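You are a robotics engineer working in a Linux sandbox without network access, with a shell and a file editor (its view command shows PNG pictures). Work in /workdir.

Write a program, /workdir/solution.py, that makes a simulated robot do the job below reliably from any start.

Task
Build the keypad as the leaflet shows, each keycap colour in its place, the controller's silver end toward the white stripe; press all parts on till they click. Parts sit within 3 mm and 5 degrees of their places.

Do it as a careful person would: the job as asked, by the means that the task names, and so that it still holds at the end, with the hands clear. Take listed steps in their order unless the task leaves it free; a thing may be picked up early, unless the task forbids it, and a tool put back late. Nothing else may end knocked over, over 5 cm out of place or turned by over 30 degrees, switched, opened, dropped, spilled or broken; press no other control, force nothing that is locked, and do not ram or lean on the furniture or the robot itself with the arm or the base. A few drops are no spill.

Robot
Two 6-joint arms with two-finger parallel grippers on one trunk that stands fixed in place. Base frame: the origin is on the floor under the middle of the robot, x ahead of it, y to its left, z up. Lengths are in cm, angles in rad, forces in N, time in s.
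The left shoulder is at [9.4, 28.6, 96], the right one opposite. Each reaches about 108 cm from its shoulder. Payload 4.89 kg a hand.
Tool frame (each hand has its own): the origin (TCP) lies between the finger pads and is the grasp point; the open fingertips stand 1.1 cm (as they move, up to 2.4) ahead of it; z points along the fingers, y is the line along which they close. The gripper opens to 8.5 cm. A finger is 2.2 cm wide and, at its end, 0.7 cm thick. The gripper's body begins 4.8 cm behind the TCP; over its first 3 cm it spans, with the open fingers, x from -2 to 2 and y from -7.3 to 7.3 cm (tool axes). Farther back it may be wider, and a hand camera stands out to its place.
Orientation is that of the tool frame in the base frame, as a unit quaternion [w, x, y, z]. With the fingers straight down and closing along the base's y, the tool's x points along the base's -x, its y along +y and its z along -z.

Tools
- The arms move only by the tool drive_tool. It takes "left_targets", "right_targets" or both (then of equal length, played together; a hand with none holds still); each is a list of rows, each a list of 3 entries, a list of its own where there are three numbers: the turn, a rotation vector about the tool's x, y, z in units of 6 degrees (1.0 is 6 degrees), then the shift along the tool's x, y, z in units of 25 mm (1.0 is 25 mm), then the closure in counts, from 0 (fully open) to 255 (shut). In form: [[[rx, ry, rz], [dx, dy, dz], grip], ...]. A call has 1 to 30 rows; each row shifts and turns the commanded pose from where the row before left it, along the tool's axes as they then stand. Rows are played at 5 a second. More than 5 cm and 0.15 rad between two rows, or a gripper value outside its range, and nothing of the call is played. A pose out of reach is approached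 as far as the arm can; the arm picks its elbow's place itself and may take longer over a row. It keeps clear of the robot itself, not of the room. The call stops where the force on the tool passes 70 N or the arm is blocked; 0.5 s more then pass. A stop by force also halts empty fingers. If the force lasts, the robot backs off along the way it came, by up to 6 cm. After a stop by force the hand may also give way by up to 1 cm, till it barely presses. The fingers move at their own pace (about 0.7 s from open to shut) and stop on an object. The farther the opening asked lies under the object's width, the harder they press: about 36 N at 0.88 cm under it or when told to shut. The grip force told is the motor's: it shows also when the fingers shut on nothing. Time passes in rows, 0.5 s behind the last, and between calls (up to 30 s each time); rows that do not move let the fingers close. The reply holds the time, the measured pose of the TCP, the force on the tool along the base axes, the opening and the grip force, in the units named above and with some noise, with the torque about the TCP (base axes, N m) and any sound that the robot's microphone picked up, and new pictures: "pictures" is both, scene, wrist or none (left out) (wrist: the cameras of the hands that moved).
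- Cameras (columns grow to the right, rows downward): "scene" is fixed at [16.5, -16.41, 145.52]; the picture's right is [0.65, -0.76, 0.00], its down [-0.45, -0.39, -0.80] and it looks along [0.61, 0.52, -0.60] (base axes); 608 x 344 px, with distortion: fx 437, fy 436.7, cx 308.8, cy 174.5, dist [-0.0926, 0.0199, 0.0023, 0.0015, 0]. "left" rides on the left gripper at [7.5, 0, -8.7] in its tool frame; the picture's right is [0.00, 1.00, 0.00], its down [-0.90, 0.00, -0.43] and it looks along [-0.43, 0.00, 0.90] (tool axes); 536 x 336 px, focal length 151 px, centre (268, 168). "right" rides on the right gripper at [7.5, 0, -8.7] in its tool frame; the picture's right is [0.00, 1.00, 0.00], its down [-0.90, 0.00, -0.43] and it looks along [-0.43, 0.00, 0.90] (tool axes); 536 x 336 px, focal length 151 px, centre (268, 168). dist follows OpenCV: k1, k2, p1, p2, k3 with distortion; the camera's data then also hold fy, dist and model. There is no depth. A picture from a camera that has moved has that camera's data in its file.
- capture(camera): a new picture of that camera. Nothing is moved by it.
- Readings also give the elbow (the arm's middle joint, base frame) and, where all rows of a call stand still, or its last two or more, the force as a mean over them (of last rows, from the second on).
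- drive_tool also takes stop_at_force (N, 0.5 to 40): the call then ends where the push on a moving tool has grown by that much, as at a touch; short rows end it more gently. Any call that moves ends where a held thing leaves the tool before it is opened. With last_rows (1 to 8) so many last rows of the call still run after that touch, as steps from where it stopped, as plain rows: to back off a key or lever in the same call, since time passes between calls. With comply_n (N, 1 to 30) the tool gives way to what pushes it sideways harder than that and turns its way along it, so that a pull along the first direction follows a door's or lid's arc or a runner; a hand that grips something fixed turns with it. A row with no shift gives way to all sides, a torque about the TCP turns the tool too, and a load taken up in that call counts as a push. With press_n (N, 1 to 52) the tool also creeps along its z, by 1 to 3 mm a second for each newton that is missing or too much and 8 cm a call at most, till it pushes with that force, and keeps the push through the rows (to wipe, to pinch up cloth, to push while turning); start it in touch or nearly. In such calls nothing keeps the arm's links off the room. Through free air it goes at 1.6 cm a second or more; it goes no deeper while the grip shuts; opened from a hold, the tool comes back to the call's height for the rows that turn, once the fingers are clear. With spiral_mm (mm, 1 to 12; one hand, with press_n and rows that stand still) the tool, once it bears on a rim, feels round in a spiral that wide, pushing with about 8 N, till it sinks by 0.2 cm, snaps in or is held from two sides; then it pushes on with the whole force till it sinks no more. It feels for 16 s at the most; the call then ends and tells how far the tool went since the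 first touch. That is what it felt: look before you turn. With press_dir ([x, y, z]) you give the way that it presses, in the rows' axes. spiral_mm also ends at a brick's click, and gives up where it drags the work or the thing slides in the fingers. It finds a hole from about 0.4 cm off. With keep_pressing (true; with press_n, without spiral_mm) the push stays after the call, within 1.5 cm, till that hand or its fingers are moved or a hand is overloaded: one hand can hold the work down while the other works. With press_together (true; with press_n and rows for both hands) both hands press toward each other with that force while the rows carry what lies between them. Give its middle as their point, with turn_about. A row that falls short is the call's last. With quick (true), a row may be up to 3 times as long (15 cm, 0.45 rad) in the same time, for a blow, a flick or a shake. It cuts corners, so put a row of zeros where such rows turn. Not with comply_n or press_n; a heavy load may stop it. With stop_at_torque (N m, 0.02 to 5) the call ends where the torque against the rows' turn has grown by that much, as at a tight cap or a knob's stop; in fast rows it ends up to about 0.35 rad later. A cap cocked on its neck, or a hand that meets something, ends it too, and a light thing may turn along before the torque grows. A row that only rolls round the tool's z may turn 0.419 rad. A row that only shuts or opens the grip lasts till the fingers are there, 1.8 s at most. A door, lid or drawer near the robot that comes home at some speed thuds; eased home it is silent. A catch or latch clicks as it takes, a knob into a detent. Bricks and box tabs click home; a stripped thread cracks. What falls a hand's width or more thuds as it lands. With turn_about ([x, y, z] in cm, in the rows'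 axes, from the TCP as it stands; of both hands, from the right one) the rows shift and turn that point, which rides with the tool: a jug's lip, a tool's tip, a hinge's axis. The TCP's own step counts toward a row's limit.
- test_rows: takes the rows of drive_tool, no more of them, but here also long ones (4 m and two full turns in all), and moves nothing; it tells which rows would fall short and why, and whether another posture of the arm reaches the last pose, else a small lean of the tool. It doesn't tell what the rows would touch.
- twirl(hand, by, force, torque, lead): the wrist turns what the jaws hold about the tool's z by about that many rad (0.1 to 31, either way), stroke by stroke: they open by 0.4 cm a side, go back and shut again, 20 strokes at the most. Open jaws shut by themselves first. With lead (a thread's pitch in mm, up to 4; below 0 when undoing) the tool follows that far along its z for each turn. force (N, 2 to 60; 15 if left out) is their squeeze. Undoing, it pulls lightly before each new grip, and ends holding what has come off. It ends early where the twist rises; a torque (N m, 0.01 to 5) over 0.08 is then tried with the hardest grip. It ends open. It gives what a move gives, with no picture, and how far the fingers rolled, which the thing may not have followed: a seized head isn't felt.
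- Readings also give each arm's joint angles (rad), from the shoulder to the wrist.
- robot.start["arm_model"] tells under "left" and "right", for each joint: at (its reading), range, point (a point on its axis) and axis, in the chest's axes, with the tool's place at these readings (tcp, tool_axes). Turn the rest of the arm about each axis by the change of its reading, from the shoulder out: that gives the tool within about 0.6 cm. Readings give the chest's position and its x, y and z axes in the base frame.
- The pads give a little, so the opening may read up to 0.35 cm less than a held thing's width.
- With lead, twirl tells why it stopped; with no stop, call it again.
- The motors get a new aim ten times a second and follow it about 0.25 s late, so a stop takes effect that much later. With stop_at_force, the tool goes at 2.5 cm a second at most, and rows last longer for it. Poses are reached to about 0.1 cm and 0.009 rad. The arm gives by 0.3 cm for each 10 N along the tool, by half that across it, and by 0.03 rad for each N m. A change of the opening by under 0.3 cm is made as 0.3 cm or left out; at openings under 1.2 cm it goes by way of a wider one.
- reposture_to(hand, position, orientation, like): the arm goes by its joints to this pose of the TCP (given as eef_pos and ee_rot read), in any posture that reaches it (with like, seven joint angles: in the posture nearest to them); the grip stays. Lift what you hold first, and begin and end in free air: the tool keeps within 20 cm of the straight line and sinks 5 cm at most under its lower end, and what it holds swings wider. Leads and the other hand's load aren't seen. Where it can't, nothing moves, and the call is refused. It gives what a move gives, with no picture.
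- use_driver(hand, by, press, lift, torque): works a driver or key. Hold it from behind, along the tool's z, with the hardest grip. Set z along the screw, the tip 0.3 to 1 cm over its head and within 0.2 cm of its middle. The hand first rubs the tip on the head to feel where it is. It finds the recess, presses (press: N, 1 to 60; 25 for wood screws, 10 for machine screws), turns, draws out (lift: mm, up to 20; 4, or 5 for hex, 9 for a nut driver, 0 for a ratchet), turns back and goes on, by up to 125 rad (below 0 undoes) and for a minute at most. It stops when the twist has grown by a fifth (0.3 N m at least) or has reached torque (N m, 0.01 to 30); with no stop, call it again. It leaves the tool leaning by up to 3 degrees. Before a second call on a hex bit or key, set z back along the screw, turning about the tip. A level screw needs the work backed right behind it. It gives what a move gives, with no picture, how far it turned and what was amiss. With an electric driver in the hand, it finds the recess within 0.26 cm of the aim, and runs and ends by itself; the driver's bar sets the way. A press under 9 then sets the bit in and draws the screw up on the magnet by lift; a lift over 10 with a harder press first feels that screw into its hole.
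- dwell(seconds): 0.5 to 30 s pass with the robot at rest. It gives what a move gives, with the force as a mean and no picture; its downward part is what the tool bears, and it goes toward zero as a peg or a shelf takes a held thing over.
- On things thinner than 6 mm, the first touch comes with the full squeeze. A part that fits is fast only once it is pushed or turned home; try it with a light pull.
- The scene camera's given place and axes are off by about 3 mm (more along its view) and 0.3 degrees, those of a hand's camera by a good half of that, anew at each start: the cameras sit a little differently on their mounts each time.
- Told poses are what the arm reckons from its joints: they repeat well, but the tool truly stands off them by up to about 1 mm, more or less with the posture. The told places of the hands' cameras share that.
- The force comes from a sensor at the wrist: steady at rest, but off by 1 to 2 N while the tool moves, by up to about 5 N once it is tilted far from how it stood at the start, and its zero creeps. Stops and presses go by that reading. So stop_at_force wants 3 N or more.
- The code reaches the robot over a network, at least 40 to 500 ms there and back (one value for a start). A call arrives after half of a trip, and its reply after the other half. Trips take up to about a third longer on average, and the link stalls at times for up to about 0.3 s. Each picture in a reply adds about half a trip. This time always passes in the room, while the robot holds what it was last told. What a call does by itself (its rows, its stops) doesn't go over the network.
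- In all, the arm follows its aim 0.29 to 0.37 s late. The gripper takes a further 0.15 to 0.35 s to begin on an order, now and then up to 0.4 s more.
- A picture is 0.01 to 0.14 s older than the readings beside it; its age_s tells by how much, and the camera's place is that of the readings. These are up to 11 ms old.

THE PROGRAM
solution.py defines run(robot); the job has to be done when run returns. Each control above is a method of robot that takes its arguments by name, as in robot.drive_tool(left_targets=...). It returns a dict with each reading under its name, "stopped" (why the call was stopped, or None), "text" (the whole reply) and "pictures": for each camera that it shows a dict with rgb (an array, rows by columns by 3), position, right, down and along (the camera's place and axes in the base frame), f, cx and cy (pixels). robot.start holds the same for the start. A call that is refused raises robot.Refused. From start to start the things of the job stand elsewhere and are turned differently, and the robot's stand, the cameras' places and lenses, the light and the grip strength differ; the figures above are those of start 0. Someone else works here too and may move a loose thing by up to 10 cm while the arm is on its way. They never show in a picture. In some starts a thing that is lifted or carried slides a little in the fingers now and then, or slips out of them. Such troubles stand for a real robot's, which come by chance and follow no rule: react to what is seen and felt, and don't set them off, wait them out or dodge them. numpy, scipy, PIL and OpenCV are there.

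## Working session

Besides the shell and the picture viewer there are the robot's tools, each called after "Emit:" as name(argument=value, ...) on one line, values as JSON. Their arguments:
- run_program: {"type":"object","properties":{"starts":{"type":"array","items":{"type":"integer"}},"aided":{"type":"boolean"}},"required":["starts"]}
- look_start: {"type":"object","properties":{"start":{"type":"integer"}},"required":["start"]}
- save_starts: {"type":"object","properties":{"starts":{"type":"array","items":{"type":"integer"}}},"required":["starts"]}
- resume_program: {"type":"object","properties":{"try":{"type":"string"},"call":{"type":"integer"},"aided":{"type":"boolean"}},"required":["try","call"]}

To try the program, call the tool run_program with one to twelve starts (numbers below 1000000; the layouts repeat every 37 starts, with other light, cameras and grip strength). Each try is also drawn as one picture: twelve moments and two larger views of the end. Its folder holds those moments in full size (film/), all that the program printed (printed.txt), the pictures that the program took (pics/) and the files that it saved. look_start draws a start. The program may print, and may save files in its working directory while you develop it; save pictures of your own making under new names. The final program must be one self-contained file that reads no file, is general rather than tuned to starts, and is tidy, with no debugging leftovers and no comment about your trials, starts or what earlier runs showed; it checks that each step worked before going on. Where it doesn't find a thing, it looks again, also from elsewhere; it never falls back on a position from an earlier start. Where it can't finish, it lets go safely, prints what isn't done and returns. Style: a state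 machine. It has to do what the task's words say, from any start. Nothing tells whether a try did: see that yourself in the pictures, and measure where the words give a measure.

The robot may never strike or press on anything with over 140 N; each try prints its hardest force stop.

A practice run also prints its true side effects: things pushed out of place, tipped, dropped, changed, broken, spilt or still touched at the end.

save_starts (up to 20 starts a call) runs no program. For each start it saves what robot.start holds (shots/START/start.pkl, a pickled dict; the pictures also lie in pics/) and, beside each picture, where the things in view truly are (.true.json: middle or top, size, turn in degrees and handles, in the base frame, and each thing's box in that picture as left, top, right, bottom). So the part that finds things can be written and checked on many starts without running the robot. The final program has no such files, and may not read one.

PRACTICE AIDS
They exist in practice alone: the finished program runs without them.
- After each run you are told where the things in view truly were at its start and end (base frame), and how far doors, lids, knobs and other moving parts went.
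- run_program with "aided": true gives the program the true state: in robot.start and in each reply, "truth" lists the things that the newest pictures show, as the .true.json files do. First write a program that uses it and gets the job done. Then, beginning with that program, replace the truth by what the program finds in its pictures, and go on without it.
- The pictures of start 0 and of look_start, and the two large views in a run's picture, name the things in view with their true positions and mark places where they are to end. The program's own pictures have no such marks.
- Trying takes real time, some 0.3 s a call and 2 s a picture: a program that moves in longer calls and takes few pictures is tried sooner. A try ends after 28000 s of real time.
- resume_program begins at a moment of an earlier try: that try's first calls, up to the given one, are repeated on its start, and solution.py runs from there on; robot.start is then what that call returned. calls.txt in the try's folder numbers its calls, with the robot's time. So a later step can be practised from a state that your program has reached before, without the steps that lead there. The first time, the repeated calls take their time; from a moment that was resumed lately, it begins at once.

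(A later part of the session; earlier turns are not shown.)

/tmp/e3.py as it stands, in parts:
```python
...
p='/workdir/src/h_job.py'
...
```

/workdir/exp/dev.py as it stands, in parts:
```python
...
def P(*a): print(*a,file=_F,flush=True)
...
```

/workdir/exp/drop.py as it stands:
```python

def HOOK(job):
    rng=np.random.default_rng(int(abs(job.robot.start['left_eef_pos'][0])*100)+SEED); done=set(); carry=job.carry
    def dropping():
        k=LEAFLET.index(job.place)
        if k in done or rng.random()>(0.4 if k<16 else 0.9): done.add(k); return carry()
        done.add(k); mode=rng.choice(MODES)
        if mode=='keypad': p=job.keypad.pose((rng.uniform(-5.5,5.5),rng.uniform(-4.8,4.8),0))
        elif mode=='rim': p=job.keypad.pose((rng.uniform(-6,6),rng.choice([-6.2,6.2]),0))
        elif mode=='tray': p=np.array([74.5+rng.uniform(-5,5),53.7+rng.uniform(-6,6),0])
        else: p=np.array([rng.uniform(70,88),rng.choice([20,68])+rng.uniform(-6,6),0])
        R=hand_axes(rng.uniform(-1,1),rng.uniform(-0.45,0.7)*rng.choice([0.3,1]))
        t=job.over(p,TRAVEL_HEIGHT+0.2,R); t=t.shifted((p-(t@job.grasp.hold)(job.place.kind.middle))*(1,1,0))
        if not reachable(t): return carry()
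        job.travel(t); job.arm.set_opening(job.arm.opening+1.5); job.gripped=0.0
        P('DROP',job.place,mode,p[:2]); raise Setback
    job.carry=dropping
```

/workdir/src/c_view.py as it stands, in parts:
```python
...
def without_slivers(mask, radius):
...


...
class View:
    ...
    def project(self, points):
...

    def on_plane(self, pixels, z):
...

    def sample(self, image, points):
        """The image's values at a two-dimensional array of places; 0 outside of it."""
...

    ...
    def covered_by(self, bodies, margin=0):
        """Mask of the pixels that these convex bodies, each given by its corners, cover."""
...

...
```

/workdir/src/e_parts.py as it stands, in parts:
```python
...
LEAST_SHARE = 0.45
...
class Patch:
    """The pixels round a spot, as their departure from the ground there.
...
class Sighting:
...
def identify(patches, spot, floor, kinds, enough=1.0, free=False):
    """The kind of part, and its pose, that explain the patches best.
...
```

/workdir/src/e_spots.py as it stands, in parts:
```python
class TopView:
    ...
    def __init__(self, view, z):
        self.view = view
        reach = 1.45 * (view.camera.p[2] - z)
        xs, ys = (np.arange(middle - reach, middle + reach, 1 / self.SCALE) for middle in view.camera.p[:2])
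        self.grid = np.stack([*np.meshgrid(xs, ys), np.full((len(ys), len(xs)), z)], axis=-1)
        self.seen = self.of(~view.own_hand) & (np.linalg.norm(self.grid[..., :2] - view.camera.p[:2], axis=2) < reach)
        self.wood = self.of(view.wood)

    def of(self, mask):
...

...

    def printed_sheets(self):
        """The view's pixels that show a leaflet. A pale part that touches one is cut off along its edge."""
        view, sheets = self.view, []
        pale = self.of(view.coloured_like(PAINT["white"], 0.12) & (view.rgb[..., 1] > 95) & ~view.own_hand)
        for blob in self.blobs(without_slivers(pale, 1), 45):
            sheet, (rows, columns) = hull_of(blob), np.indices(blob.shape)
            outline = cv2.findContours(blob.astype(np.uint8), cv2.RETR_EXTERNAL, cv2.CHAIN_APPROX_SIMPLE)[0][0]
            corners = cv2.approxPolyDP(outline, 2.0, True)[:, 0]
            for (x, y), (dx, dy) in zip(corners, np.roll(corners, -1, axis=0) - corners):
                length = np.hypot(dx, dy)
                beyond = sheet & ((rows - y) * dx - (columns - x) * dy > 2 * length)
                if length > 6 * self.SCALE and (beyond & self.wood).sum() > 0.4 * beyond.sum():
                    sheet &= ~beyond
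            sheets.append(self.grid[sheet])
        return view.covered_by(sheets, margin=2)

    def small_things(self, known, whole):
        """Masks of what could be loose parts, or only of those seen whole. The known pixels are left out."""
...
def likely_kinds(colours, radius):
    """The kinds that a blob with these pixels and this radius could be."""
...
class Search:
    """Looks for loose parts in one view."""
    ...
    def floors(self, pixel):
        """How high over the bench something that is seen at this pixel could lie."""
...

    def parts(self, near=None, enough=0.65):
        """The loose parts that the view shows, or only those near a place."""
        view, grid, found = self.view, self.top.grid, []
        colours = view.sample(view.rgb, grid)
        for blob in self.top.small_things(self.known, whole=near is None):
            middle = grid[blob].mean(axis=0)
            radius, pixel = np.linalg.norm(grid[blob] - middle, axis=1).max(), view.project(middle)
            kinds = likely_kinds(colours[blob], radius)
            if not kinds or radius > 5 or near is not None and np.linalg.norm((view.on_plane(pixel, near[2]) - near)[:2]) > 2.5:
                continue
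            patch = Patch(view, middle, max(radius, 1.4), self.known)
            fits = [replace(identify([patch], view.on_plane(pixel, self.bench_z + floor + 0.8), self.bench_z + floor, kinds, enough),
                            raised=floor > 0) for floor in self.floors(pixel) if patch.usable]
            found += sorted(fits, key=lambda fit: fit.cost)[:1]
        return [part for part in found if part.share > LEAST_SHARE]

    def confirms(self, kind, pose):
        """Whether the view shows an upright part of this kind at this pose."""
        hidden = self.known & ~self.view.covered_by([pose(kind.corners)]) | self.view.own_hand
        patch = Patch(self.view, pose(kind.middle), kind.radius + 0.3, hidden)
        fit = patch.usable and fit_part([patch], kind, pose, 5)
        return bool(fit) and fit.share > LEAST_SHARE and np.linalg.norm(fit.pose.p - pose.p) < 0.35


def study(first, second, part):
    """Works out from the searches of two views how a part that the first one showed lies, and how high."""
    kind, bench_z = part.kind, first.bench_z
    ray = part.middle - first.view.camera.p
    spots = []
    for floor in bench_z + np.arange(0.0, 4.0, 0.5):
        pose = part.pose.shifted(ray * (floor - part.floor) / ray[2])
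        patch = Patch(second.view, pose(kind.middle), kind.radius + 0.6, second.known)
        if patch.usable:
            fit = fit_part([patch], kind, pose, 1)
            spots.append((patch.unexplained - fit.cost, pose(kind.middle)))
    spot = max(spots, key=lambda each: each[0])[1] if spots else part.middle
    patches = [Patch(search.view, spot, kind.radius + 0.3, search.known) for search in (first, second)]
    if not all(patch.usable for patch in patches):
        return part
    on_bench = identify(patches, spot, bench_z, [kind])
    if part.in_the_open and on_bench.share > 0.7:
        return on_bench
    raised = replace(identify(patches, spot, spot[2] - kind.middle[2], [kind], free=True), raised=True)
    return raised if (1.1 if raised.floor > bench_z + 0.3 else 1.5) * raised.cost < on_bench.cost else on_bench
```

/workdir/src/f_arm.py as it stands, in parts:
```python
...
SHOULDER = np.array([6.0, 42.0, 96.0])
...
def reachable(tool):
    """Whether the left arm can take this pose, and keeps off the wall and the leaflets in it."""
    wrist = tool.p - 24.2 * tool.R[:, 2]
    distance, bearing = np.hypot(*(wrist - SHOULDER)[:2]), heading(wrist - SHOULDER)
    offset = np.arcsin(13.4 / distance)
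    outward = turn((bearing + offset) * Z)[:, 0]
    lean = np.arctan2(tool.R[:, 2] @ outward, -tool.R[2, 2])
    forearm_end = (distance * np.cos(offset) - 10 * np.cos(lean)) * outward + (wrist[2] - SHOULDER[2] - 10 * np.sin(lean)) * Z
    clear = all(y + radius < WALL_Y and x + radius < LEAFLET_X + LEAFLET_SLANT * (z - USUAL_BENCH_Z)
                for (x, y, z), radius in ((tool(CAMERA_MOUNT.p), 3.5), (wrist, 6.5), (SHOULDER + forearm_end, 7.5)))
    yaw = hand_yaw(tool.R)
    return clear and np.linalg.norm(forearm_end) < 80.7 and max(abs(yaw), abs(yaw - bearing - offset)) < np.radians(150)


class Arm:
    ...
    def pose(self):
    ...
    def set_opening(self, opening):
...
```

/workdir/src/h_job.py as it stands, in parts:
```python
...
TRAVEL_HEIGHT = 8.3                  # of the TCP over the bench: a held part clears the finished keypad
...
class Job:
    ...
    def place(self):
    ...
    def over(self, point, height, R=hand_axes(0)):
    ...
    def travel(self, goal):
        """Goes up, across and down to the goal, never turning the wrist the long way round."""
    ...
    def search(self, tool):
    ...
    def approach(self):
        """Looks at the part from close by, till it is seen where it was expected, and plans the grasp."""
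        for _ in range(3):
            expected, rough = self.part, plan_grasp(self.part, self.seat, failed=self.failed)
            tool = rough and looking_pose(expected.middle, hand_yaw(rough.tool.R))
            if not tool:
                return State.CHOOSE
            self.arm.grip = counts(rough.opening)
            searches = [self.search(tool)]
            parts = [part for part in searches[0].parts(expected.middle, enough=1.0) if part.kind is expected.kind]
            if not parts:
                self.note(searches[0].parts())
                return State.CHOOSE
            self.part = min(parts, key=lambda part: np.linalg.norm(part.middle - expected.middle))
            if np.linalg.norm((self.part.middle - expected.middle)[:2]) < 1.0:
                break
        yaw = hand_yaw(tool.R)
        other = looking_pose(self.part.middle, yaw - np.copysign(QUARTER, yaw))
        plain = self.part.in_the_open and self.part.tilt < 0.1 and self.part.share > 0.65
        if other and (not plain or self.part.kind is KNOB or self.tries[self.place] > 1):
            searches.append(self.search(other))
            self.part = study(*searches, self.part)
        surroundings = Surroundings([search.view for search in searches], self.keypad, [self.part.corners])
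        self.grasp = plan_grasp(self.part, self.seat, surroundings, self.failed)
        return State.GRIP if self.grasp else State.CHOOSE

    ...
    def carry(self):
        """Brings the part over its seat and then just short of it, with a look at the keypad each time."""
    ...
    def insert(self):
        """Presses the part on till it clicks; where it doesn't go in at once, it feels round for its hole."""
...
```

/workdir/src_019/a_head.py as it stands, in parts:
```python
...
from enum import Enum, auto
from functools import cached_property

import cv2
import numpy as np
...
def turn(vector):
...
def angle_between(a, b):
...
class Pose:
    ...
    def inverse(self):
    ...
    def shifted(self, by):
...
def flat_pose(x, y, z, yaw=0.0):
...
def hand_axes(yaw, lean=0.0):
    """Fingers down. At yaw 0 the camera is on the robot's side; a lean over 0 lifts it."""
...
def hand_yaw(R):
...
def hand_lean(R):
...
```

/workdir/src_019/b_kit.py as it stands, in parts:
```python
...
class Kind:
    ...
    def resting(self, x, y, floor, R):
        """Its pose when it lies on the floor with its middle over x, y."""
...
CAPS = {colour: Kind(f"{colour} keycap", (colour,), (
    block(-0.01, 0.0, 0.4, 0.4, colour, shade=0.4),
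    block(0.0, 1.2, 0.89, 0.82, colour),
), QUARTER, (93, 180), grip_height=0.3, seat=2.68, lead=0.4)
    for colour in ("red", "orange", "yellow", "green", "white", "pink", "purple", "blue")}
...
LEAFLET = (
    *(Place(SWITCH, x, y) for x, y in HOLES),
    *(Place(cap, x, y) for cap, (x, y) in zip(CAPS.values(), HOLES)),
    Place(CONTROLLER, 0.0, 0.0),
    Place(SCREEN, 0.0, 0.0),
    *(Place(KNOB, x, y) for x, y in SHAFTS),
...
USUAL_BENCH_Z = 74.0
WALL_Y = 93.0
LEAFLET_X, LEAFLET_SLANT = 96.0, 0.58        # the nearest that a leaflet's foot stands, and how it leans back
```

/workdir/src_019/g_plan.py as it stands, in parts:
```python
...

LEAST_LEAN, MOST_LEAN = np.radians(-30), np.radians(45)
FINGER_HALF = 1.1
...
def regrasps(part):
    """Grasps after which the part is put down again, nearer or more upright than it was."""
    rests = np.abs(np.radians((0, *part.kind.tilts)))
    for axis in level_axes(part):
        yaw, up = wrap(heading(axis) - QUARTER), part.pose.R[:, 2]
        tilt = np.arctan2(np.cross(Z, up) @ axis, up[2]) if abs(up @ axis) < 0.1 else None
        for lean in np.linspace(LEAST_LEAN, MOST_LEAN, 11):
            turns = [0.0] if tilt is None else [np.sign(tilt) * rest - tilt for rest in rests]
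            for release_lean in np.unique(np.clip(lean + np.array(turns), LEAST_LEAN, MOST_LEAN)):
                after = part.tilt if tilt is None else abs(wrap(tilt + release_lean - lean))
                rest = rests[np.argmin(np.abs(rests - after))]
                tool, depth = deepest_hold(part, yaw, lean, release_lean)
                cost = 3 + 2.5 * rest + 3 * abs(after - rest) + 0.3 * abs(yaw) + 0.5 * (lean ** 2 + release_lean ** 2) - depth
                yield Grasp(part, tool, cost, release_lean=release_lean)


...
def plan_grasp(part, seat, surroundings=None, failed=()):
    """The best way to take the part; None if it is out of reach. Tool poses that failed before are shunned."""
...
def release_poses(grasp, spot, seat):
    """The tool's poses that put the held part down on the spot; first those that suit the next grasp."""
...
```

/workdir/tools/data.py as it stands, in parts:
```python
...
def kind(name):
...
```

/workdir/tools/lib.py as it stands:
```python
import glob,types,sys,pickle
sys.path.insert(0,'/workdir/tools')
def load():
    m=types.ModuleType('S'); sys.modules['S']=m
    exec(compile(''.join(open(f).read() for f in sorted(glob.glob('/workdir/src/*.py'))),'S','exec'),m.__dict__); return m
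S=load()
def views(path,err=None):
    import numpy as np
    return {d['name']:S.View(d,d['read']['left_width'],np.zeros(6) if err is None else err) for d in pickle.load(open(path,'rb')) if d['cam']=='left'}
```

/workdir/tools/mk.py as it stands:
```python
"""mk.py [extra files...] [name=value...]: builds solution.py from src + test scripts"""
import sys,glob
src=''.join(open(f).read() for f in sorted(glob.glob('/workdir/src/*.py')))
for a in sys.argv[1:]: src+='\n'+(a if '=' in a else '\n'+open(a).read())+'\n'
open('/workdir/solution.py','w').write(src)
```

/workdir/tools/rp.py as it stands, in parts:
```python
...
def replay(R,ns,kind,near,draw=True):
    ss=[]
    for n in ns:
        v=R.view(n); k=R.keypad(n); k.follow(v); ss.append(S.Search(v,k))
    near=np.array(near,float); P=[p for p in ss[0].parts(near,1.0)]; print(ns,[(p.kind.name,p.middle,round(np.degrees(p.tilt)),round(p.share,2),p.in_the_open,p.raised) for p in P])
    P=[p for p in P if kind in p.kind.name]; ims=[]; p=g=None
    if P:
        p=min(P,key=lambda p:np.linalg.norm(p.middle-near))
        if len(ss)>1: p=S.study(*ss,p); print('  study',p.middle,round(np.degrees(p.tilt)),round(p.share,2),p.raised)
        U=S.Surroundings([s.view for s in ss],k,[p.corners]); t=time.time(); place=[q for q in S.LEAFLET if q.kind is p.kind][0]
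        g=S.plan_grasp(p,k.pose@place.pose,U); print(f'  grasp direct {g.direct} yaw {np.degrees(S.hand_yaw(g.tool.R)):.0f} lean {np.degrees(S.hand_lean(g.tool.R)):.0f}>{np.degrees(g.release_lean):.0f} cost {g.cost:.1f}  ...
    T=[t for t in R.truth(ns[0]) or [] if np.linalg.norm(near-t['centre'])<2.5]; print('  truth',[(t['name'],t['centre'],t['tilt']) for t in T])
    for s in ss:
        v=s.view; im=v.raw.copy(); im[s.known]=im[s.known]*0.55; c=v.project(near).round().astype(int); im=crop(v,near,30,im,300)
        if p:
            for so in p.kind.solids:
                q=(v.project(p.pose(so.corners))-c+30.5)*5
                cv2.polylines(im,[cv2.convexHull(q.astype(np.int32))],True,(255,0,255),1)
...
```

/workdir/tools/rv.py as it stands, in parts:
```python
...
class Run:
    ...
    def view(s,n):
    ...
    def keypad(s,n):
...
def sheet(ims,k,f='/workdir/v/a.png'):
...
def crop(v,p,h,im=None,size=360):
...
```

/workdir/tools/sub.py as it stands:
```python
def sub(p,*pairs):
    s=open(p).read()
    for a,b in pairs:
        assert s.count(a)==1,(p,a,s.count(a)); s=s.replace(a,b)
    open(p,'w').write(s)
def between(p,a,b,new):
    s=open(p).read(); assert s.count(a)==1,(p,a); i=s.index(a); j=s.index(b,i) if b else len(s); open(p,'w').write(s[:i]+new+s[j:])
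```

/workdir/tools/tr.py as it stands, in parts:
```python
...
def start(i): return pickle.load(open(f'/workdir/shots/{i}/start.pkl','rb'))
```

```bash
cd /workdir; cp -r src src_021
python tools/ins.py 021; python tools/odd.py 021 230 14
```

```text
switch 75 7 27* 0.06 0.1 0.11 0.12 0.34 | -0.09 -0.03 -0.01 0.0 0.21
switch 16 7* -0.04 -0.01 0.01 0.03 0.05
switch 2 ['7:0.47 7s4:0.12 27:-0.03*', '7:0.51 7s4:0.10 27:-0.04*']
switch 2 ['7:0.47 7s4:-0.02*', '7:0.51 7s4:0.01*']
keycap 95 7 27* 0.02 0.1 0.11 0.13 0.18 | -0.33 -0.04 -0.02 -0.01 0.05
controller 7 7 27* 0.09 0.09 0.1 0.13 0.13 | -0.14 -0.13 -0.04 -0.02 -0.01
controller 4 ['7:0.40 7s4:0.11 27:0.01*', '7:0.35 7s4:0.10 27:-0.11*', '7:0.44 7s4:0.11 27:-0.11*', '7:0.42 7s4:0.12 27:-0.10*']
controller 1 ['7:0.40 7s4:0.40 27s5:0.29*']
screen 12 7 27* 0.1 0.12 0.12 0.14 0.49 | -0.09 -0.01 0.0 0.01 0.02
knob 16 7 27* 0.04 0.08 0.09 0.23 0.49 | -0.71 -0.64 -0.6 -0.53 -0.12
knob 5 7 7s4 27* 0.88 0.91 0.92 0.93 1.14 | 0.06 0.09 0.09 0.1 0.11 | -0.7 -0.59 -0.57 -0.47 -0.2
knob 2 ['7:0.07 27:-0.55 36:-0.06*', '7:0.15 27:-0.63 36:-0.10*']
knob 1 ['7:1.13 7s4:0.53 27s5:-0.62*']
== 021_start7 The keypad is built. calls 422 cpu 46 {'set_down': 4, 'push_home': 1, 'carry!': 1} 
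55 switch [96.37 62.31 74.81] t0 s0.79 R y35 l-7>-7 c2.7
213 green [97.21 33.63 74.53] t0 s0.92 R y-42 l-7>-7 c2.9
339 knob [71.6 24.28 74.78] t0 s0.87 D y6 l0>0 c0.3 p7:0.15 p27:-0.63 p36:-0.10*
362 knob [94.45 15.05 74.78] t0 s0.77 R y6 l-7>-7 c2.5
377 knob [81.23 19.9 74.78] t0 s0.86 D y6 l0>0 c0.3 <slip> !carry(check w0.0)
389 knob [82.14 21.49 74.92] t90 s0.87 R y16 l-30>45 c4.0
== 021_start8 The keypad is built. calls 433 cpu 60 {'grip!': 1, 'set_down': 5} 
56 switch [95.9 62.66 74.86] t0 s0.82 R y10 l-7>-7 c2.6 !grip(grip w1.01)
116 switch NOT THERE [95.9 62.66 74.86]
118 switch [97.72 68.7 74.73] t72 s0.77 R y4 l-12>-12 c10.3
133 switch [79.93 66.54 74.72] t102 s0.80 R y-1 l-22>44 c4.8
150 switch [76.9 66.99 74.72] t102 s0.83 R y-87 l-22>44 c5.3
165 switch [74.85 65.9 74.81] t35 s0.82 R y89 l30>-5 c3.1
290 white [92.48 10.51 74.58] t0 s0.92 R y-22 l-7>-7 c2.8
== 021_start9 The keypad is built. calls 360 cpu 41 {'set_down': 1} 
326 knob [96.29 26.11 74.87] t0 s0.83 R y1 l-7>-7 c2.5
== 021_start11 The keypad is built. calls 350 cpu 37 {'push_home': 1} 
326 knob [79.15 21.85 74.84] t0 s0.89 D y7 l0>0 c0.4 p7:0.07 p27:-0.55 p36:-0.06*
== 021_start12 The keypad is built. calls 465 cpu 68 {'carry!': 2, 'set_down': 6} 
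59 switch [87.56 26.04 74.87] t0 s0.90 D y17 l0>0 c0.4 <slip> !carry(check w0.0)
69 switch [81.74 40.43 76.71] t73 s0.84 RAISED err[-2.06 -1.87 0.61]t0 R y10 l0>0 c9.9
84 switch [82.33 28.98 74.74] t72 s0.81 err[-1.47 -13.32 -1.36]t0 R y5 l-30>42 c3.4
99 switch [80.88 22.77 74.87] t0 s0.83 D y-2 l0>0 c0.3 <slip> !carry(check w0.0)
111 switch [84. 36.79 76.93] t107 s0.70 RAISED err[0.2 -5.51 0.83]t0 R y53 l0>0 c10.6
126 switch [82.06 29.29 74.73] t102 s0.83 err[-1.74 -13.01 -1.37]t0 R y1 l22>-30 c5.4
141 switch [82.2 23.94 74.74] t72 s0.77 err[-8.6 -15.66 -0.16]t0 R y0 l7>-30 c4.3
156 switch [80.79 23.79 74.73] t102 s0.83 err[-10.01 -15.81 -0.17]t0 R y92 l45>-22 c5.3
== 021_start13 The keypad is built. calls 406 cpu 55 {'carry!': 1, 'set_down': 3} 
25 switch [72.25 63.29 74.86] t0 s0.92 D y-72 l0>0 c0.7 <slip> !carry(check w0.0)
71 switch [75.45 54.76 76.15] t95 s0.91 RAISED R y-61 l0>0 c9.5
88 switch [65.62 54.89 74.72] t102 s0.80 R y1 l45>-22 c4.8 <touch>
135 switch [96.12 25.98 74.86] t0 s0.88 R y32 l-7>-7 c2.7
== 021_start14 Not mounted: switch at (+3.3, -3.8); blue keycap at (+3.3, -3.8) calls 499 cpu 140 {'carry!': 1, 'survey': 77, 'set_down': 1} 
119 switch [82.02 69.51 74.8] t0 s0.65 D y-15 l0>0 c0.3 <slip> !carry(check w0.0)
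129 switch [62.38 58.27 74.8] t0 s0.85 D y-16 l0>0 c0.3 p7:0.00* .. .. .. .. .. .. .. .. .. .. .. .. .. .. .. .. .. .. .. .. .. .. .. .. .. .. .. .. .. .. .. .. .. .. .. .. .. .. .
466 knob [95.46 20.46 74.77] t0 s0.82 R y-4 l-7>-7 c2.5
== 021_start15 The keypad is built. calls 383 cpu 50 {'set_down': 1, 'grip!': 1} 
282 controller [95.76 61.87 74.61] t0 s0.88 R y14 l-7>-7 c2.8
330 knob [73.86 18.05 74.88] t0 s0.84 D y1 l0>0 c0.3 !grip(grip w1.01)
360 knob NOT THERE [73.86 18.05 74.88]
== 021_start16 The keypad is built. calls 368 cpu 43 {'set_down': 1} 
57 switch [98.8 61.15 74.89] t0 s0.88 R y40 l-15>-15 c2.8
== 021_start17 The keypad is built. calls 372 cpu 45 {'survey': 8} 
 missing {'blue keycap': 1} extra {}
249 purple [77.23 18.57 74.58] t0 s0.91 D y1 l0>0 c0.3 p7:0.08 p27:-0.04* .. .. .. ..
== 021_start18 The keypad is built. calls 430 cpu 66 {'carry!': 1, 'set_down': 5} 
25 switch NOT THERE [96.69 45.29 74.88]
44 switch [92.67 55.53 74.88] t0 s0.72 D y-21 l0>0 c0.1 <slip> !carry(check w0.0)
84 switch [99.27 55.76 74.88] t0 s0.87 R y-41 l-15>-15 c2.8
114 switch [94.49 52.27 74.74] t102 s0.84 R y-27 l-22>45 c6.4
177 switch [91.62 47.76 74.74] t102 s0.54 R y-38 l0>0 c11.1
192 switch [83.88 53.56 74.74] t102 s0.85 R y4 l-22>44 c4.9
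239 orange [95.79 25.43 74.6] t0 s0.90 R y17 l-7>-7 c2.8
== 021_start19 The keypad is built. calls 360 cpu 41 {'carry!': 1} 
231 pink [83.32 48.96 74.59] t0 s0.90 D y-37 l0>0 c0.2 <slip> !carry(check w0.0)
```

```bash
cd /workdir && awk '$1>=119 && $1<=150' runs/021_start14/note.txt | cut -c1-200 | head -12; grep -m3 STOP runs/021_start14/note.txt | cut -c1-220; cd tools; cat > t29.py <<'EOF'
from rv import *
R=Run('021_start14'); near=np.array([84.6,49.8,74.8]); ims=[]
for n in [n for n in R.L if 125<n<185]:
    v=R.view(n)
    if np.linalg.norm((v.camera.p-near)[:2])>24: continue
    k=R.keypad(n); s=S.Search(v,k); T=s.top; out=[]
    for b in T.small_things(s.known,True):
        m=T.grid[b].mean(0); r=np.linalg.norm(T.grid[b]-m,axis=1).max()
        if np.linalg.norm((m-near)[:2])<4: out.append((m,round(r,1)))
    print(n,R.L[n]['state'],out,[(p.kind.name,p.middle,round(p.share,2)) for p in s.parts(near)])
    im=v.raw.copy(); im[s.known]=im[s.known]*0.55; ims.append(crop(v,near,30,im,240))
sheet(ims[:12],6)
EOF
python t29.py | head -14
```

```text
 119  237.5 choose>APPROACH switch at (+1.1, -3.8) [82.06 69.52 74.8 ] 0.83
 119  240.3 approach>GRIP [82.02 69.51 74.8 ] tilt 0 share 0.65 open True raised False ERR [ 0.02 -0.09 -0.1 ] yaw 5 true tilt 0 | direct True yaw -15 lean 0>0 cost 0.3 spare 0.0 play 1.2
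 121  249.7 grip>CARRY w 1.4 (1.56) f 32.6 hold [ 0.09 -0.    3.32]
 125  252.6 carry SETBACK ['carry:1465', 'travel:1263', 'check:1250'] w 0.0
 126  257.2 recover>CHOOSE 
 129  257.2 choose>APPROACH switch at (+1.1, -3.8) [62.43 58.34 74.8 ] 0.80
 129  266.4 approach>GRIP [62.38 58.27 74.8 ] tilt 0 share 0.85 open True raised False ERR [-0.02 -0.03 -0.1 ] yaw 0 true tilt 0 | direct True yaw -16 lean 0>0 cost 0.3 spare 0.0 play 1.2
 133  278.0 grip>CARRY w 1.4 (1.56) f 32.7 hold [0.   0.   3.34]
 137  287.7 carry>INSERT CERR [0.05 0.05] -0.1 foot-seat [-0.05  0.05  0.85] case [70.85 36.15] ERR [-0.02  0.04 -0.45] yaw -0 true tilt 1
 144  293.9 insert>CHOOSE 
 147  293.9 choose>SURVEY switch at (+3.3, -3.8) [62.38 58.27 74.8 ] 0.85
 147  298.9 survey>CHOOSE 
   [7] STOP stopped in row 16 (left hand): the force on the tool changed by as much as was asked; the commanded pose now lies on the row's lin None [73.66, 24.38, 76.32] [-0.1, 0.3, 0.7]
   [126] STOP stopped in row 11 (left hand): the held thing left the tool; the commanded pose is now the measured one thud [74.62, 39.63, 82.13] [0.3, -0.2, -0.2]
129 recover [(array([86.06, 53.01, 74.7 ]), np.float64(4.2))] []
139 carry [] []
141 carry [] []
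153 survey [(array([84.86, 49.7 , 74.7 ]), np.float64(1.3)), (array([86.12, 52.59, 74.7 ]), np.float64(3.6))] [('white keycap', array([85.61, 50.11, 74.52]), 0.47)]
155 survey [(array([86.  , 52.86, 74.7 ]), np.float64(3.9))] []
157 survey [(array([85.64, 52.34, 74.7 ]), np.float64(3.6))] []
159 survey [(array([85.72, 52.91, 74.7 ]), np.float64(4.0))] []
165 survey [] [('screen', array([85.69, 53.01, 74.87]), 0.78)]
169 survey [(array([85.75, 52.53, 74.7 ]), np.float64(3.6))] []
173 survey [(array([85.7 , 53.01, 74.7 ]), np.float64(4.2))] []
177 survey [] []
179 survey [(array([85.91, 52.92, 74.7 ]), np.float64(4.2))] []
181 survey [(array([85.77, 52.68, 74.7 ]), np.float64(3.7))] []
```

View /workdir/v/a.png

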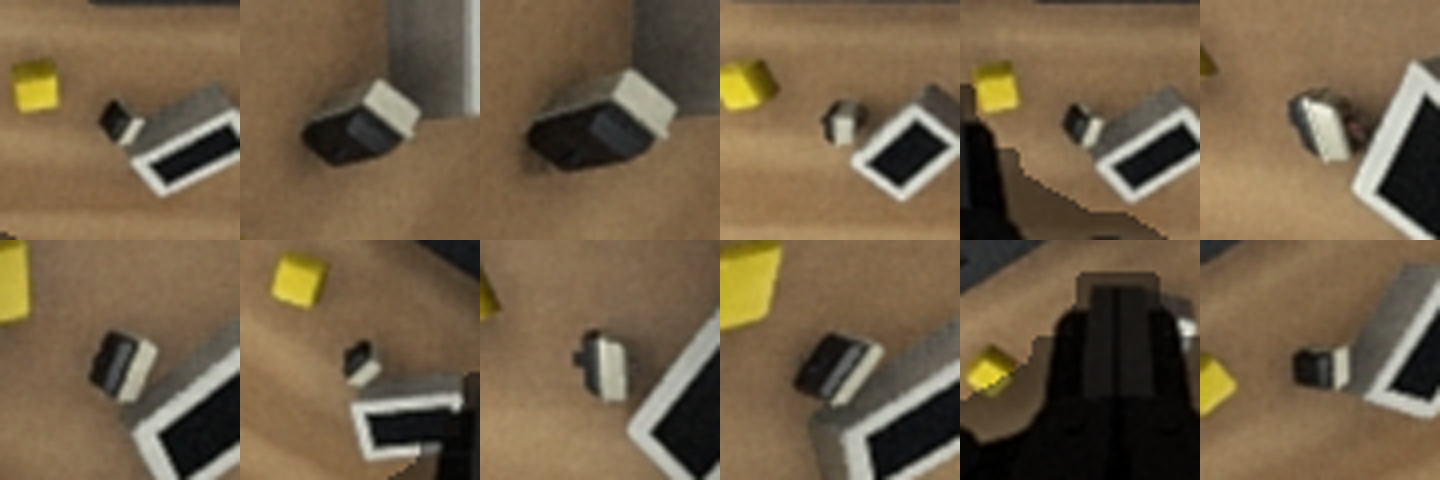

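```bash
cd /workdir && cat > /tmp/e4.py <<'EOF'
import sys; sys.path.insert(0,'/workdir/tools')
from sub import *
p='/workdir/src/e_spots.py'
sub(p,('''    def printed_sheets(self):''','''    def extent(self, blob):
        middle = self.grid[blob].mean(axis=0)
        return middle, float(np.linalg.norm(self.grid[blob] - middle, axis=1).max())

    def halves(self, blob):
        """The blob cut in two across its length."""
        offsets = self.grid - self.extent(blob)[0]
        beyond = offsets @ np.linalg.svd(offsets[blob], full_matrices=False)[2][0] > 0
        return blob & beyond, blob & ~beyond

    def printed_sheets(self):'''))
between(p,'    def parts(self, near=None','    def confirms(','''    def hidden_by(self, parts):
        return self.known | self.view.covered_by([part.corners for part in parts], margin=1)

    def fits(self, blob, hidden, enough):
        """The part that explains the blob best, for each height at which it could lie."""
        view, (middle, radius) = self.view, self.top.extent(blob)
        kinds = likely_kinds(self.top.colours[blob], radius)
        patch, pixel = Patch(view, middle, max(radius, 1.4), hidden), view.project(middle)
        return [replace(identify([patch], view.on_plane(pixel, self.bench_z + floor + 0.8), self.bench_z + floor, kinds, enough),
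                        raised=floor > 0) for floor in self.floors(pixel) if kinds and patch.usable and radius < 5.5]

    def parts_in(self, blob, enough):
        """The parts that make up a blob: mostly one, but they may touch."""
        top, parts = self.top, []
        while blob is not None and len(parts) < 3:
            hidden = self.hidden_by(parts)
            fits = self.fits(blob, hidden, enough)
            if all(fit.share < 0.6 for fit in fits) and 1.6 < top.extent(blob)[1] < 5.5:
                for half, other in permutations(top.halves(blob)):
                    fits += [replace(fit, share=fit.share - 0.15)
                             for fit in self.fits(half, hidden | self.view.covered_by([top.grid[other]]), enough)]
            if all(fit.share < LEAST_SHARE for fit in fits):
                break
            parts.append(max(fits, key=lambda fit: fit.share))
            rest = without_slivers(blob & ~top.of(self.view.covered_by([parts[-1].corners], margin=2)), 2)
            blob = max(top.blobs(rest, 0.8), key=np.sum, default=None)
        return [replace(part, in_the_open=part.in_the_open and len(parts) == 1) for part in parts]

    def parts(self, near=None, enough=0.65):
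        """The loose parts that the view shows, or only those near a place."""
        blobs = self.top.small_things(self.known, whole=near is None)
        if near is not None:
            near = self.view.on_plane(self.view.project(near), self.top.z)
            blobs = [blob for blob in blobs if np.linalg.norm(self.top.grid[blob] - near, axis=1).min() < 1.5]
        return [part for blob in blobs for part in self.parts_in(blob, enough)]

''')
sub(p,('''        self.view = view
        reach = 1.45''','''        self.view, self.z = view, z
        reach = 1.45'''),('''        self.wood = self.of(view.wood)
''','''        self.wood, self.colours = self.of(view.wood), view.sample(view.rgb, self.grid)
'''),('def study(first, second, part):','def study(first, second, part, neighbours):'),
('''    ray = part.middle - first.view.camera.p
''','''    ray = part.middle - first.view.camera.p
    hidden = [search.hidden_by(neighbours) for search in (first, second)]
'''),('kind.radius + 0.6, second.known)','kind.radius + 0.6, hidden[1])'),
('''[Patch(search.view, spot, kind.radius + 0.3, search.known) for search in (first, second)]''','''[Patch(search.view, spot, kind.radius + 0.3, mask) for search, mask in zip((first, second), hidden)]'''))
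sub('/workdir/src/a_head.py',('from functools import cached_property\n','from functools import cached_property\nfrom itertools import permutations\n'))
sub('/workdir/src/h_job.py',('''            parts = [part for part in searches[0].parts(expected.middle, enough=1.0) if part.kind is expected.kind]
            if not parts:
''','''            nearby = searches[0].parts(expected.middle, enough=1.0)
            parts = [part for part in nearby if part.kind is expected.kind]
            if not parts:
'''),('study(*searches, self.part)','study(*searches, self.part, [part for part in nearby if part is not self.part])'))
sub('/workdir/tools/rp.py',("    P=[p for p in P if kind in p.kind.name];","    A=P; P=[p for p in P if kind in p.kind.name];"),('S.study(*ss,p)','S.study(*ss,p,[q for q in A if q is not p])'))
EOF
python /tmp/e4.py; cd tools; python t29.py | cut -c1-230 | sed 's/np.float64//g; s/array//g' | head -14; python rp.py 021_start14 157,159 switch 84.6,49.8,74.8; cd ..;  time (python tools/t13.py && python tools/t14.py) 2>&1 | cut -c1-200 | grep -v "missing {} extra {}"
```

```text
129 recover [(([86.06, 53.01, 74.7 ]), (4.2))] [('screen', ([85.74, 52.99, 74.87]), 0.85)]
139 carry [] [('screen', ([85.63, 52.93, 74.87]), 0.84)]
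141 carry [] [('screen', ([85.65, 52.95, 74.87]), 0.8)]
153 survey [(([84.86, 49.7 , 74.7 ]), (1.3)), (([86.12, 52.59, 74.7 ]), (3.6))] [('white keycap', ([85.61, 50.11, 74.52]), 0.47), ('screen', ([85.69, 52.92, 74.87]), 0.81)]
155 survey [(([86.  , 52.86, 74.7 ]), (3.9))] [('screen', ([85.77, 52.98, 74.87]), 0.87), ('switch', ([84.83, 49.9 , 74.66]), 0.81)]
157 survey [(([85.64, 52.34, 74.7 ]), (3.6))] [('screen', ([85.66, 53.05, 74.87]), 0.81), ('switch', ([84.63, 49.89, 74.66]), 0.81)]
159 survey [(([85.72, 52.91, 74.7 ]), (4.0))] [('screen', ([85.75, 53.02, 74.87]), 0.85), ('switch', ([84.73, 49.83, 74.66]), 0.85)]
165 survey [] [('screen', ([85.69, 53.01, 74.87]), 0.78)]
169 survey [(([85.75, 52.53, 74.7 ]), (3.6))] [('screen', ([85.68, 53.03, 74.87]), 0.74), ('switch', ([84.72, 50.21, 74.67]), 0.78)]
173 survey [(([85.7 , 53.01, 74.7 ]), (4.2))] [('screen', ([85.77, 52.97, 74.87]), 0.82), ('switch', ([84.79, 49.88, 74.67]), 0.82)]
177 survey [] []
179 survey [(([85.91, 52.92, 74.7 ]), (4.2))] [('screen', ([85.75, 52.93, 74.87]), 0.84), ('switch', ([84.84, 49.85, 74.66]), 0.79)]
181 survey [(([85.77, 52.68, 74.7 ]), (3.7))] [('screen', ([85.7 , 53.01, 74.87]), 0.82), ('switch', ([84.74, 50.18, 74.67]), 0.72)]
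[157, 159] [('screen', array([85.66, 53.05, 74.87]), 0, 0.81, False, False), ('switch', array([84.63, 49.89, 74.66]), 102, 0.81, False, False)]
  study [84.67 49.86 74.66] 102 0.81 False
  grasp direct False yaw 81 lean 30>-0 cost 7.8 tip [84.56 49.15 74.62] play 1.2 spare 0.00 0.03s
  truth [('key switch', [84.6, 49.8, 74.8], 102)]
     [72.  63.5 74.8] [('sv1', 'switch', 102, 0.85), ('sv0', 'switch', 72, 0.82)]
     [71.4 46.5 74.8] [('sv2', 'switch', 102, 0.83), ('sv0', 'switch', 102, 0.82), ('sv1', 'switch', 102, 0.76)]
10 missing {'knob': 1} extra {} weakest best 0.85
     [83.8 43.7 74.6] [('sv5', 'control', 0, 0.92), ('sv0', 'control', 0, 0.9), ('sv3', 'control', 0, 0.89), ('sv2', 'control', 0, 0.88), ('sv4', 'screen', 90, 0.68)]
real	2m23.317s
user	4m17.929s
sys	0m3.543s
```

```bash
cd /workdir && cat > /tmp/e5.py <<'EOF'
import sys; sys.path.insert(0,'/workdir/tools')
from sub import *
sub('/workdir/src/g_plan.py',('np.radians(-30), np.radians(45)','np.radians(-34), np.radians(56)'),
('''                cost = 3 + 2.5 * rest + 3 * abs(after - rest) + 0.3 * abs(yaw) + 0.5 * (lean ** 2 + release_lean ** 2) - depth
''','''                height = ((part.middle - part.corners) @ turn((lean - release_lean) * axis)[:, 2]).max()
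                cost = (2 + 2.5 * rest + 3 * abs(after - rest) + height - depth
                        + 0.3 * abs(yaw) + 0.5 * (lean ** 2 + release_lean ** 2))
'''))
sub('/workdir/src/f_arm.py',('''    clear = all(y + radius < WALL_Y and x + radius < LEAFLET_X + LEAFLET_SLANT * (z - USUAL_BENCH_Z)
''','''    clear = SHOULDER[2] + forearm_end[2] > USUAL_BENCH_Z + 11
    clear &= all(y + radius < WALL_Y and x + radius < LEAFLET_X + LEAFLET_SLANT * (z - USUAL_BENCH_Z)
'''),('''                for (x, y, z), radius in''','''                 for (x, y, z), radius in'''),('keeps off the wall and the leaflets in it','keeps off the bench, the wall and the leaflets in it'))
open('/workdir/exp/drop.py','w').write('''
def HOOK(job):
    rng=np.random.default_rng(int(abs(job.robot.start['left_eef_pos'][0])*100)+SEED); done=set(); carry=job.carry
    def dropping():
        k=LEAFLET.index(job.place)
        if k in done or rng.random()>(RATE if k<16 else 0.8): done.add(k); return carry()
        done.add(k); mode=rng.choice(MODES); a=rng.uniform(0,6.28)
        if mode=='keypad': p=job.keypad.pose((rng.uniform(-5.5,5.5),rng.uniform(-4.8,4.8),0))
        elif mode=='seat': p=job.seat.p+rng.normal(0,0.6,3)
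        elif mode=='rim': p=job.keypad.pose((rng.uniform(-6,6),rng.choice([-6.2,6.2]),0))
        elif mode=='tray': p=np.array([74.5+rng.uniform(-5,5),53.7+rng.uniform(-6,6),0])
        elif mode=='near' and job.loose: o=job.loose[rng.integers(len(job.loose))]; p=o.middle+(o.kind.radius+0.9)*np.array([np.cos(a),np.sin(a),0])
        else: p=job.arm.aim.p+rng.random()*(job.seat.p-job.arm.aim.p)
        p[0]=max(p[0],68)
        for _ in range(5):
            R=hand_axes(rng.uniform(-1,1),rng.uniform(-0.55,0.95)*rng.choice([0.15,1]))
            t=job.over(p,TRAVEL_HEIGHT+0.2,R); t=t.shifted((p-(t@job.grasp.hold)(job.place.kind.middle))*(1,1,0))
            if reachable(t): break
        else: return carry()
        job.travel(t); job.arm.set_opening(job.arm.opening+1.5); job.gripped=0.0
        P('DROP',job.place,mode,p[:2]); raise Setback
    job.carry=dropping
''')
EOF
python /tmp/e5.py; cd tools; cat > t30.py <<'EOF'
from rv import *
seat=S.flat_pose(79,35,76.25,-1.5)
for kind,R in ((S.CONTROLLER,S.turn(np.pi*S.X)),(S.CONTROLLER,S.turn(np.pi/2*S.X)),(S.CONTROLLER,S.turn(np.pi/2*S.Y)),(S.SCREEN,S.turn(np.pi*S.X)),(S.SWITCH,S.turn(np.radians(102)*S.X)),(S.SWITCH,S.turn(np.radians(35)*S.X)),(S.SWITCH,S.turn(np.radians(140)*S.X)),(S.KNOB,S.turn(np.pi*S.X)),(S.CAPS['red'],S.turn(np.radians(93)*S.X))):
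  for x,y,yaw in ((72,25,0.3),(86,60,1.5)):
    p=S.Sighting(kind,kind.resting(x,y,74,S.turn(yaw*S.Z)@R)); t=time.time(); g=S.plan_grasp(p,seat); out=''
    if not g.direct:
        r=S.release_poses(g,np.array([76,22,74.]),seat); q=r[0]@g.hold; out=f'release yaw {np.degrees(S.hand_yaw(r[0].R)):.0f} tilt {np.degrees(S.angle_between(q.R[:,2],S.Z)):.0f} mid h {q(kind.middle)[2]-74:.2f}'
    print(kind.name,round(np.degrees(p.tilt)),f'direct {g.direct} yaw {np.degrees(S.hand_yaw(g.tool.R)):.0f} lean {np.degrees(S.hand_lean(g.tool.R)):.0f}>{np.degrees(g.release_lean):.0f} w {g.width:.1f} cost {g.cost:.1f} tip-mid {g.tool.inverse()(p.middle)-S.TIP*S.Z}',out,f'{time.time()-t:.2f}s')
EOF
python t30.py
```

```text
controller 180 direct False yaw -73 lean 56>-34 w 3.4 cost 8.1 tip-mid [-0.5   0.    0.16] release yaw 90 tilt 90 mid h 0.93 0.05s
controller 180 direct False yaw 86 lean -34>56 w 1.9 cost 8.5 tip-mid [ 0.6   0.   -0.18] release yaw 90 tilt 90 mid h 1.69 0.04s
controller 90 direct False yaw -73 lean 56>-34 w 3.4 cost 3.9 tip-mid [0.   0.   0.27] release yaw -90 tilt 0 mid h 0.60 0.05s
controller 90 direct False yaw -4 lean 11>-34 w 3.4 cost 5.1 tip-mid [ 0.3 -0.  -0.5] release yaw 0 tilt 45 mid h 1.05 0.04s
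controller 90 direct False yaw 17 lean 47>-34 w 1.9 cost 3.5 tip-mid [ 0.5  -0.   -0.39] release yaw 0 tilt 9 mid h 0.83 0.04s
controller 90 direct False yaw -94 lean -34>56 w 1.9 cost 3.7 tip-mid [-0.6   0.   -0.03] release yaw 90 tilt 0 mid h 0.60 0.04s
screen 180 direct False yaw -73 lean 56>-34 w 4.8 cost 8.0 tip-mid [-0.5  0.  -0.5] release yaw 90 tilt 90 mid h 1.49 0.05s
screen 180 direct False yaw 86 lean -34>56 w 3.0 cost 8.9 tip-mid [ 0.5 -0.  -0.5] release yaw 90 tilt 90 mid h 2.39 0.04s
switch 102 direct False yaw -73 lean 56>-34 w 1.6 cost 4.7 tip-mid [-0.3  -0.    0.13] release yaw 0 tilt 12 mid h 0.92 0.05s
switch 102 direct False yaw -4 lean 2>-28 w 1.6 cost 5.6 tip-mid [ 0.6   0.   -0.42] release yaw 0 tilt 72 mid h 0.77 0.05s
switch 35 direct True yaw -73 lean 35>0 w 1.6 cost 0.7 tip-mid [-0.    0.    0.09]  0.01s
switch 35 direct False yaw -4 lean 2>-33 w 1.6 cost 2.6 tip-mid [ 0.5   0.   -0.48] release yaw -90 tilt 0 mid h 0.90 0.06s
switch 140 direct False yaw -73 lean 56>-34 w 1.6 cost 6.3 tip-mid [-0.3  -0.    0.13] release yaw 0 tilt 50 mid h 0.85 0.05s
switch 140 direct False yaw -4 lean 11>-27 w 1.6 cost 7.0 tip-mid [ 0.5   0.   -0.36] release yaw 0 tilt 102 mid h 0.76 0.05s
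knob 180 direct False yaw 17 lean -34>56 w 2.0 cost 7.7 tip-mid [-0.1 -0.  -0. ] release yaw 90 tilt 90 mid h 1.06 0.06s
knob 180 direct False yaw -64 lean 56>-34 w 2.1 cost 7.9 tip-mid [-0.4  -0.   -0.05] release yaw 90 tilt 90 mid h 1.05 0.06s
red keycap 93 direct False yaw -73 lean 56>-34 w 1.8 cost 4.1 tip-mid [-0.1   0.    0.25] release yaw 0 tilt 3 mid h 0.65 0.05s
red keycap 93 direct False yaw -4 lean 2>2 w 1.8 cost 6.4 tip-mid [ 0.   0.  -0.5] release yaw 90 tilt 93 mid h 0.86 0.05s
```

```bash
cd /workdir
python tools/mk.py exp/dev.py exp/drop.py SEED=0 RATE=0.25 "MODES=['keypad','seat','rim','tray','near','near','path']" && python -c "
import solution" ; rm -f note.txt
```

```text
(no output)
```

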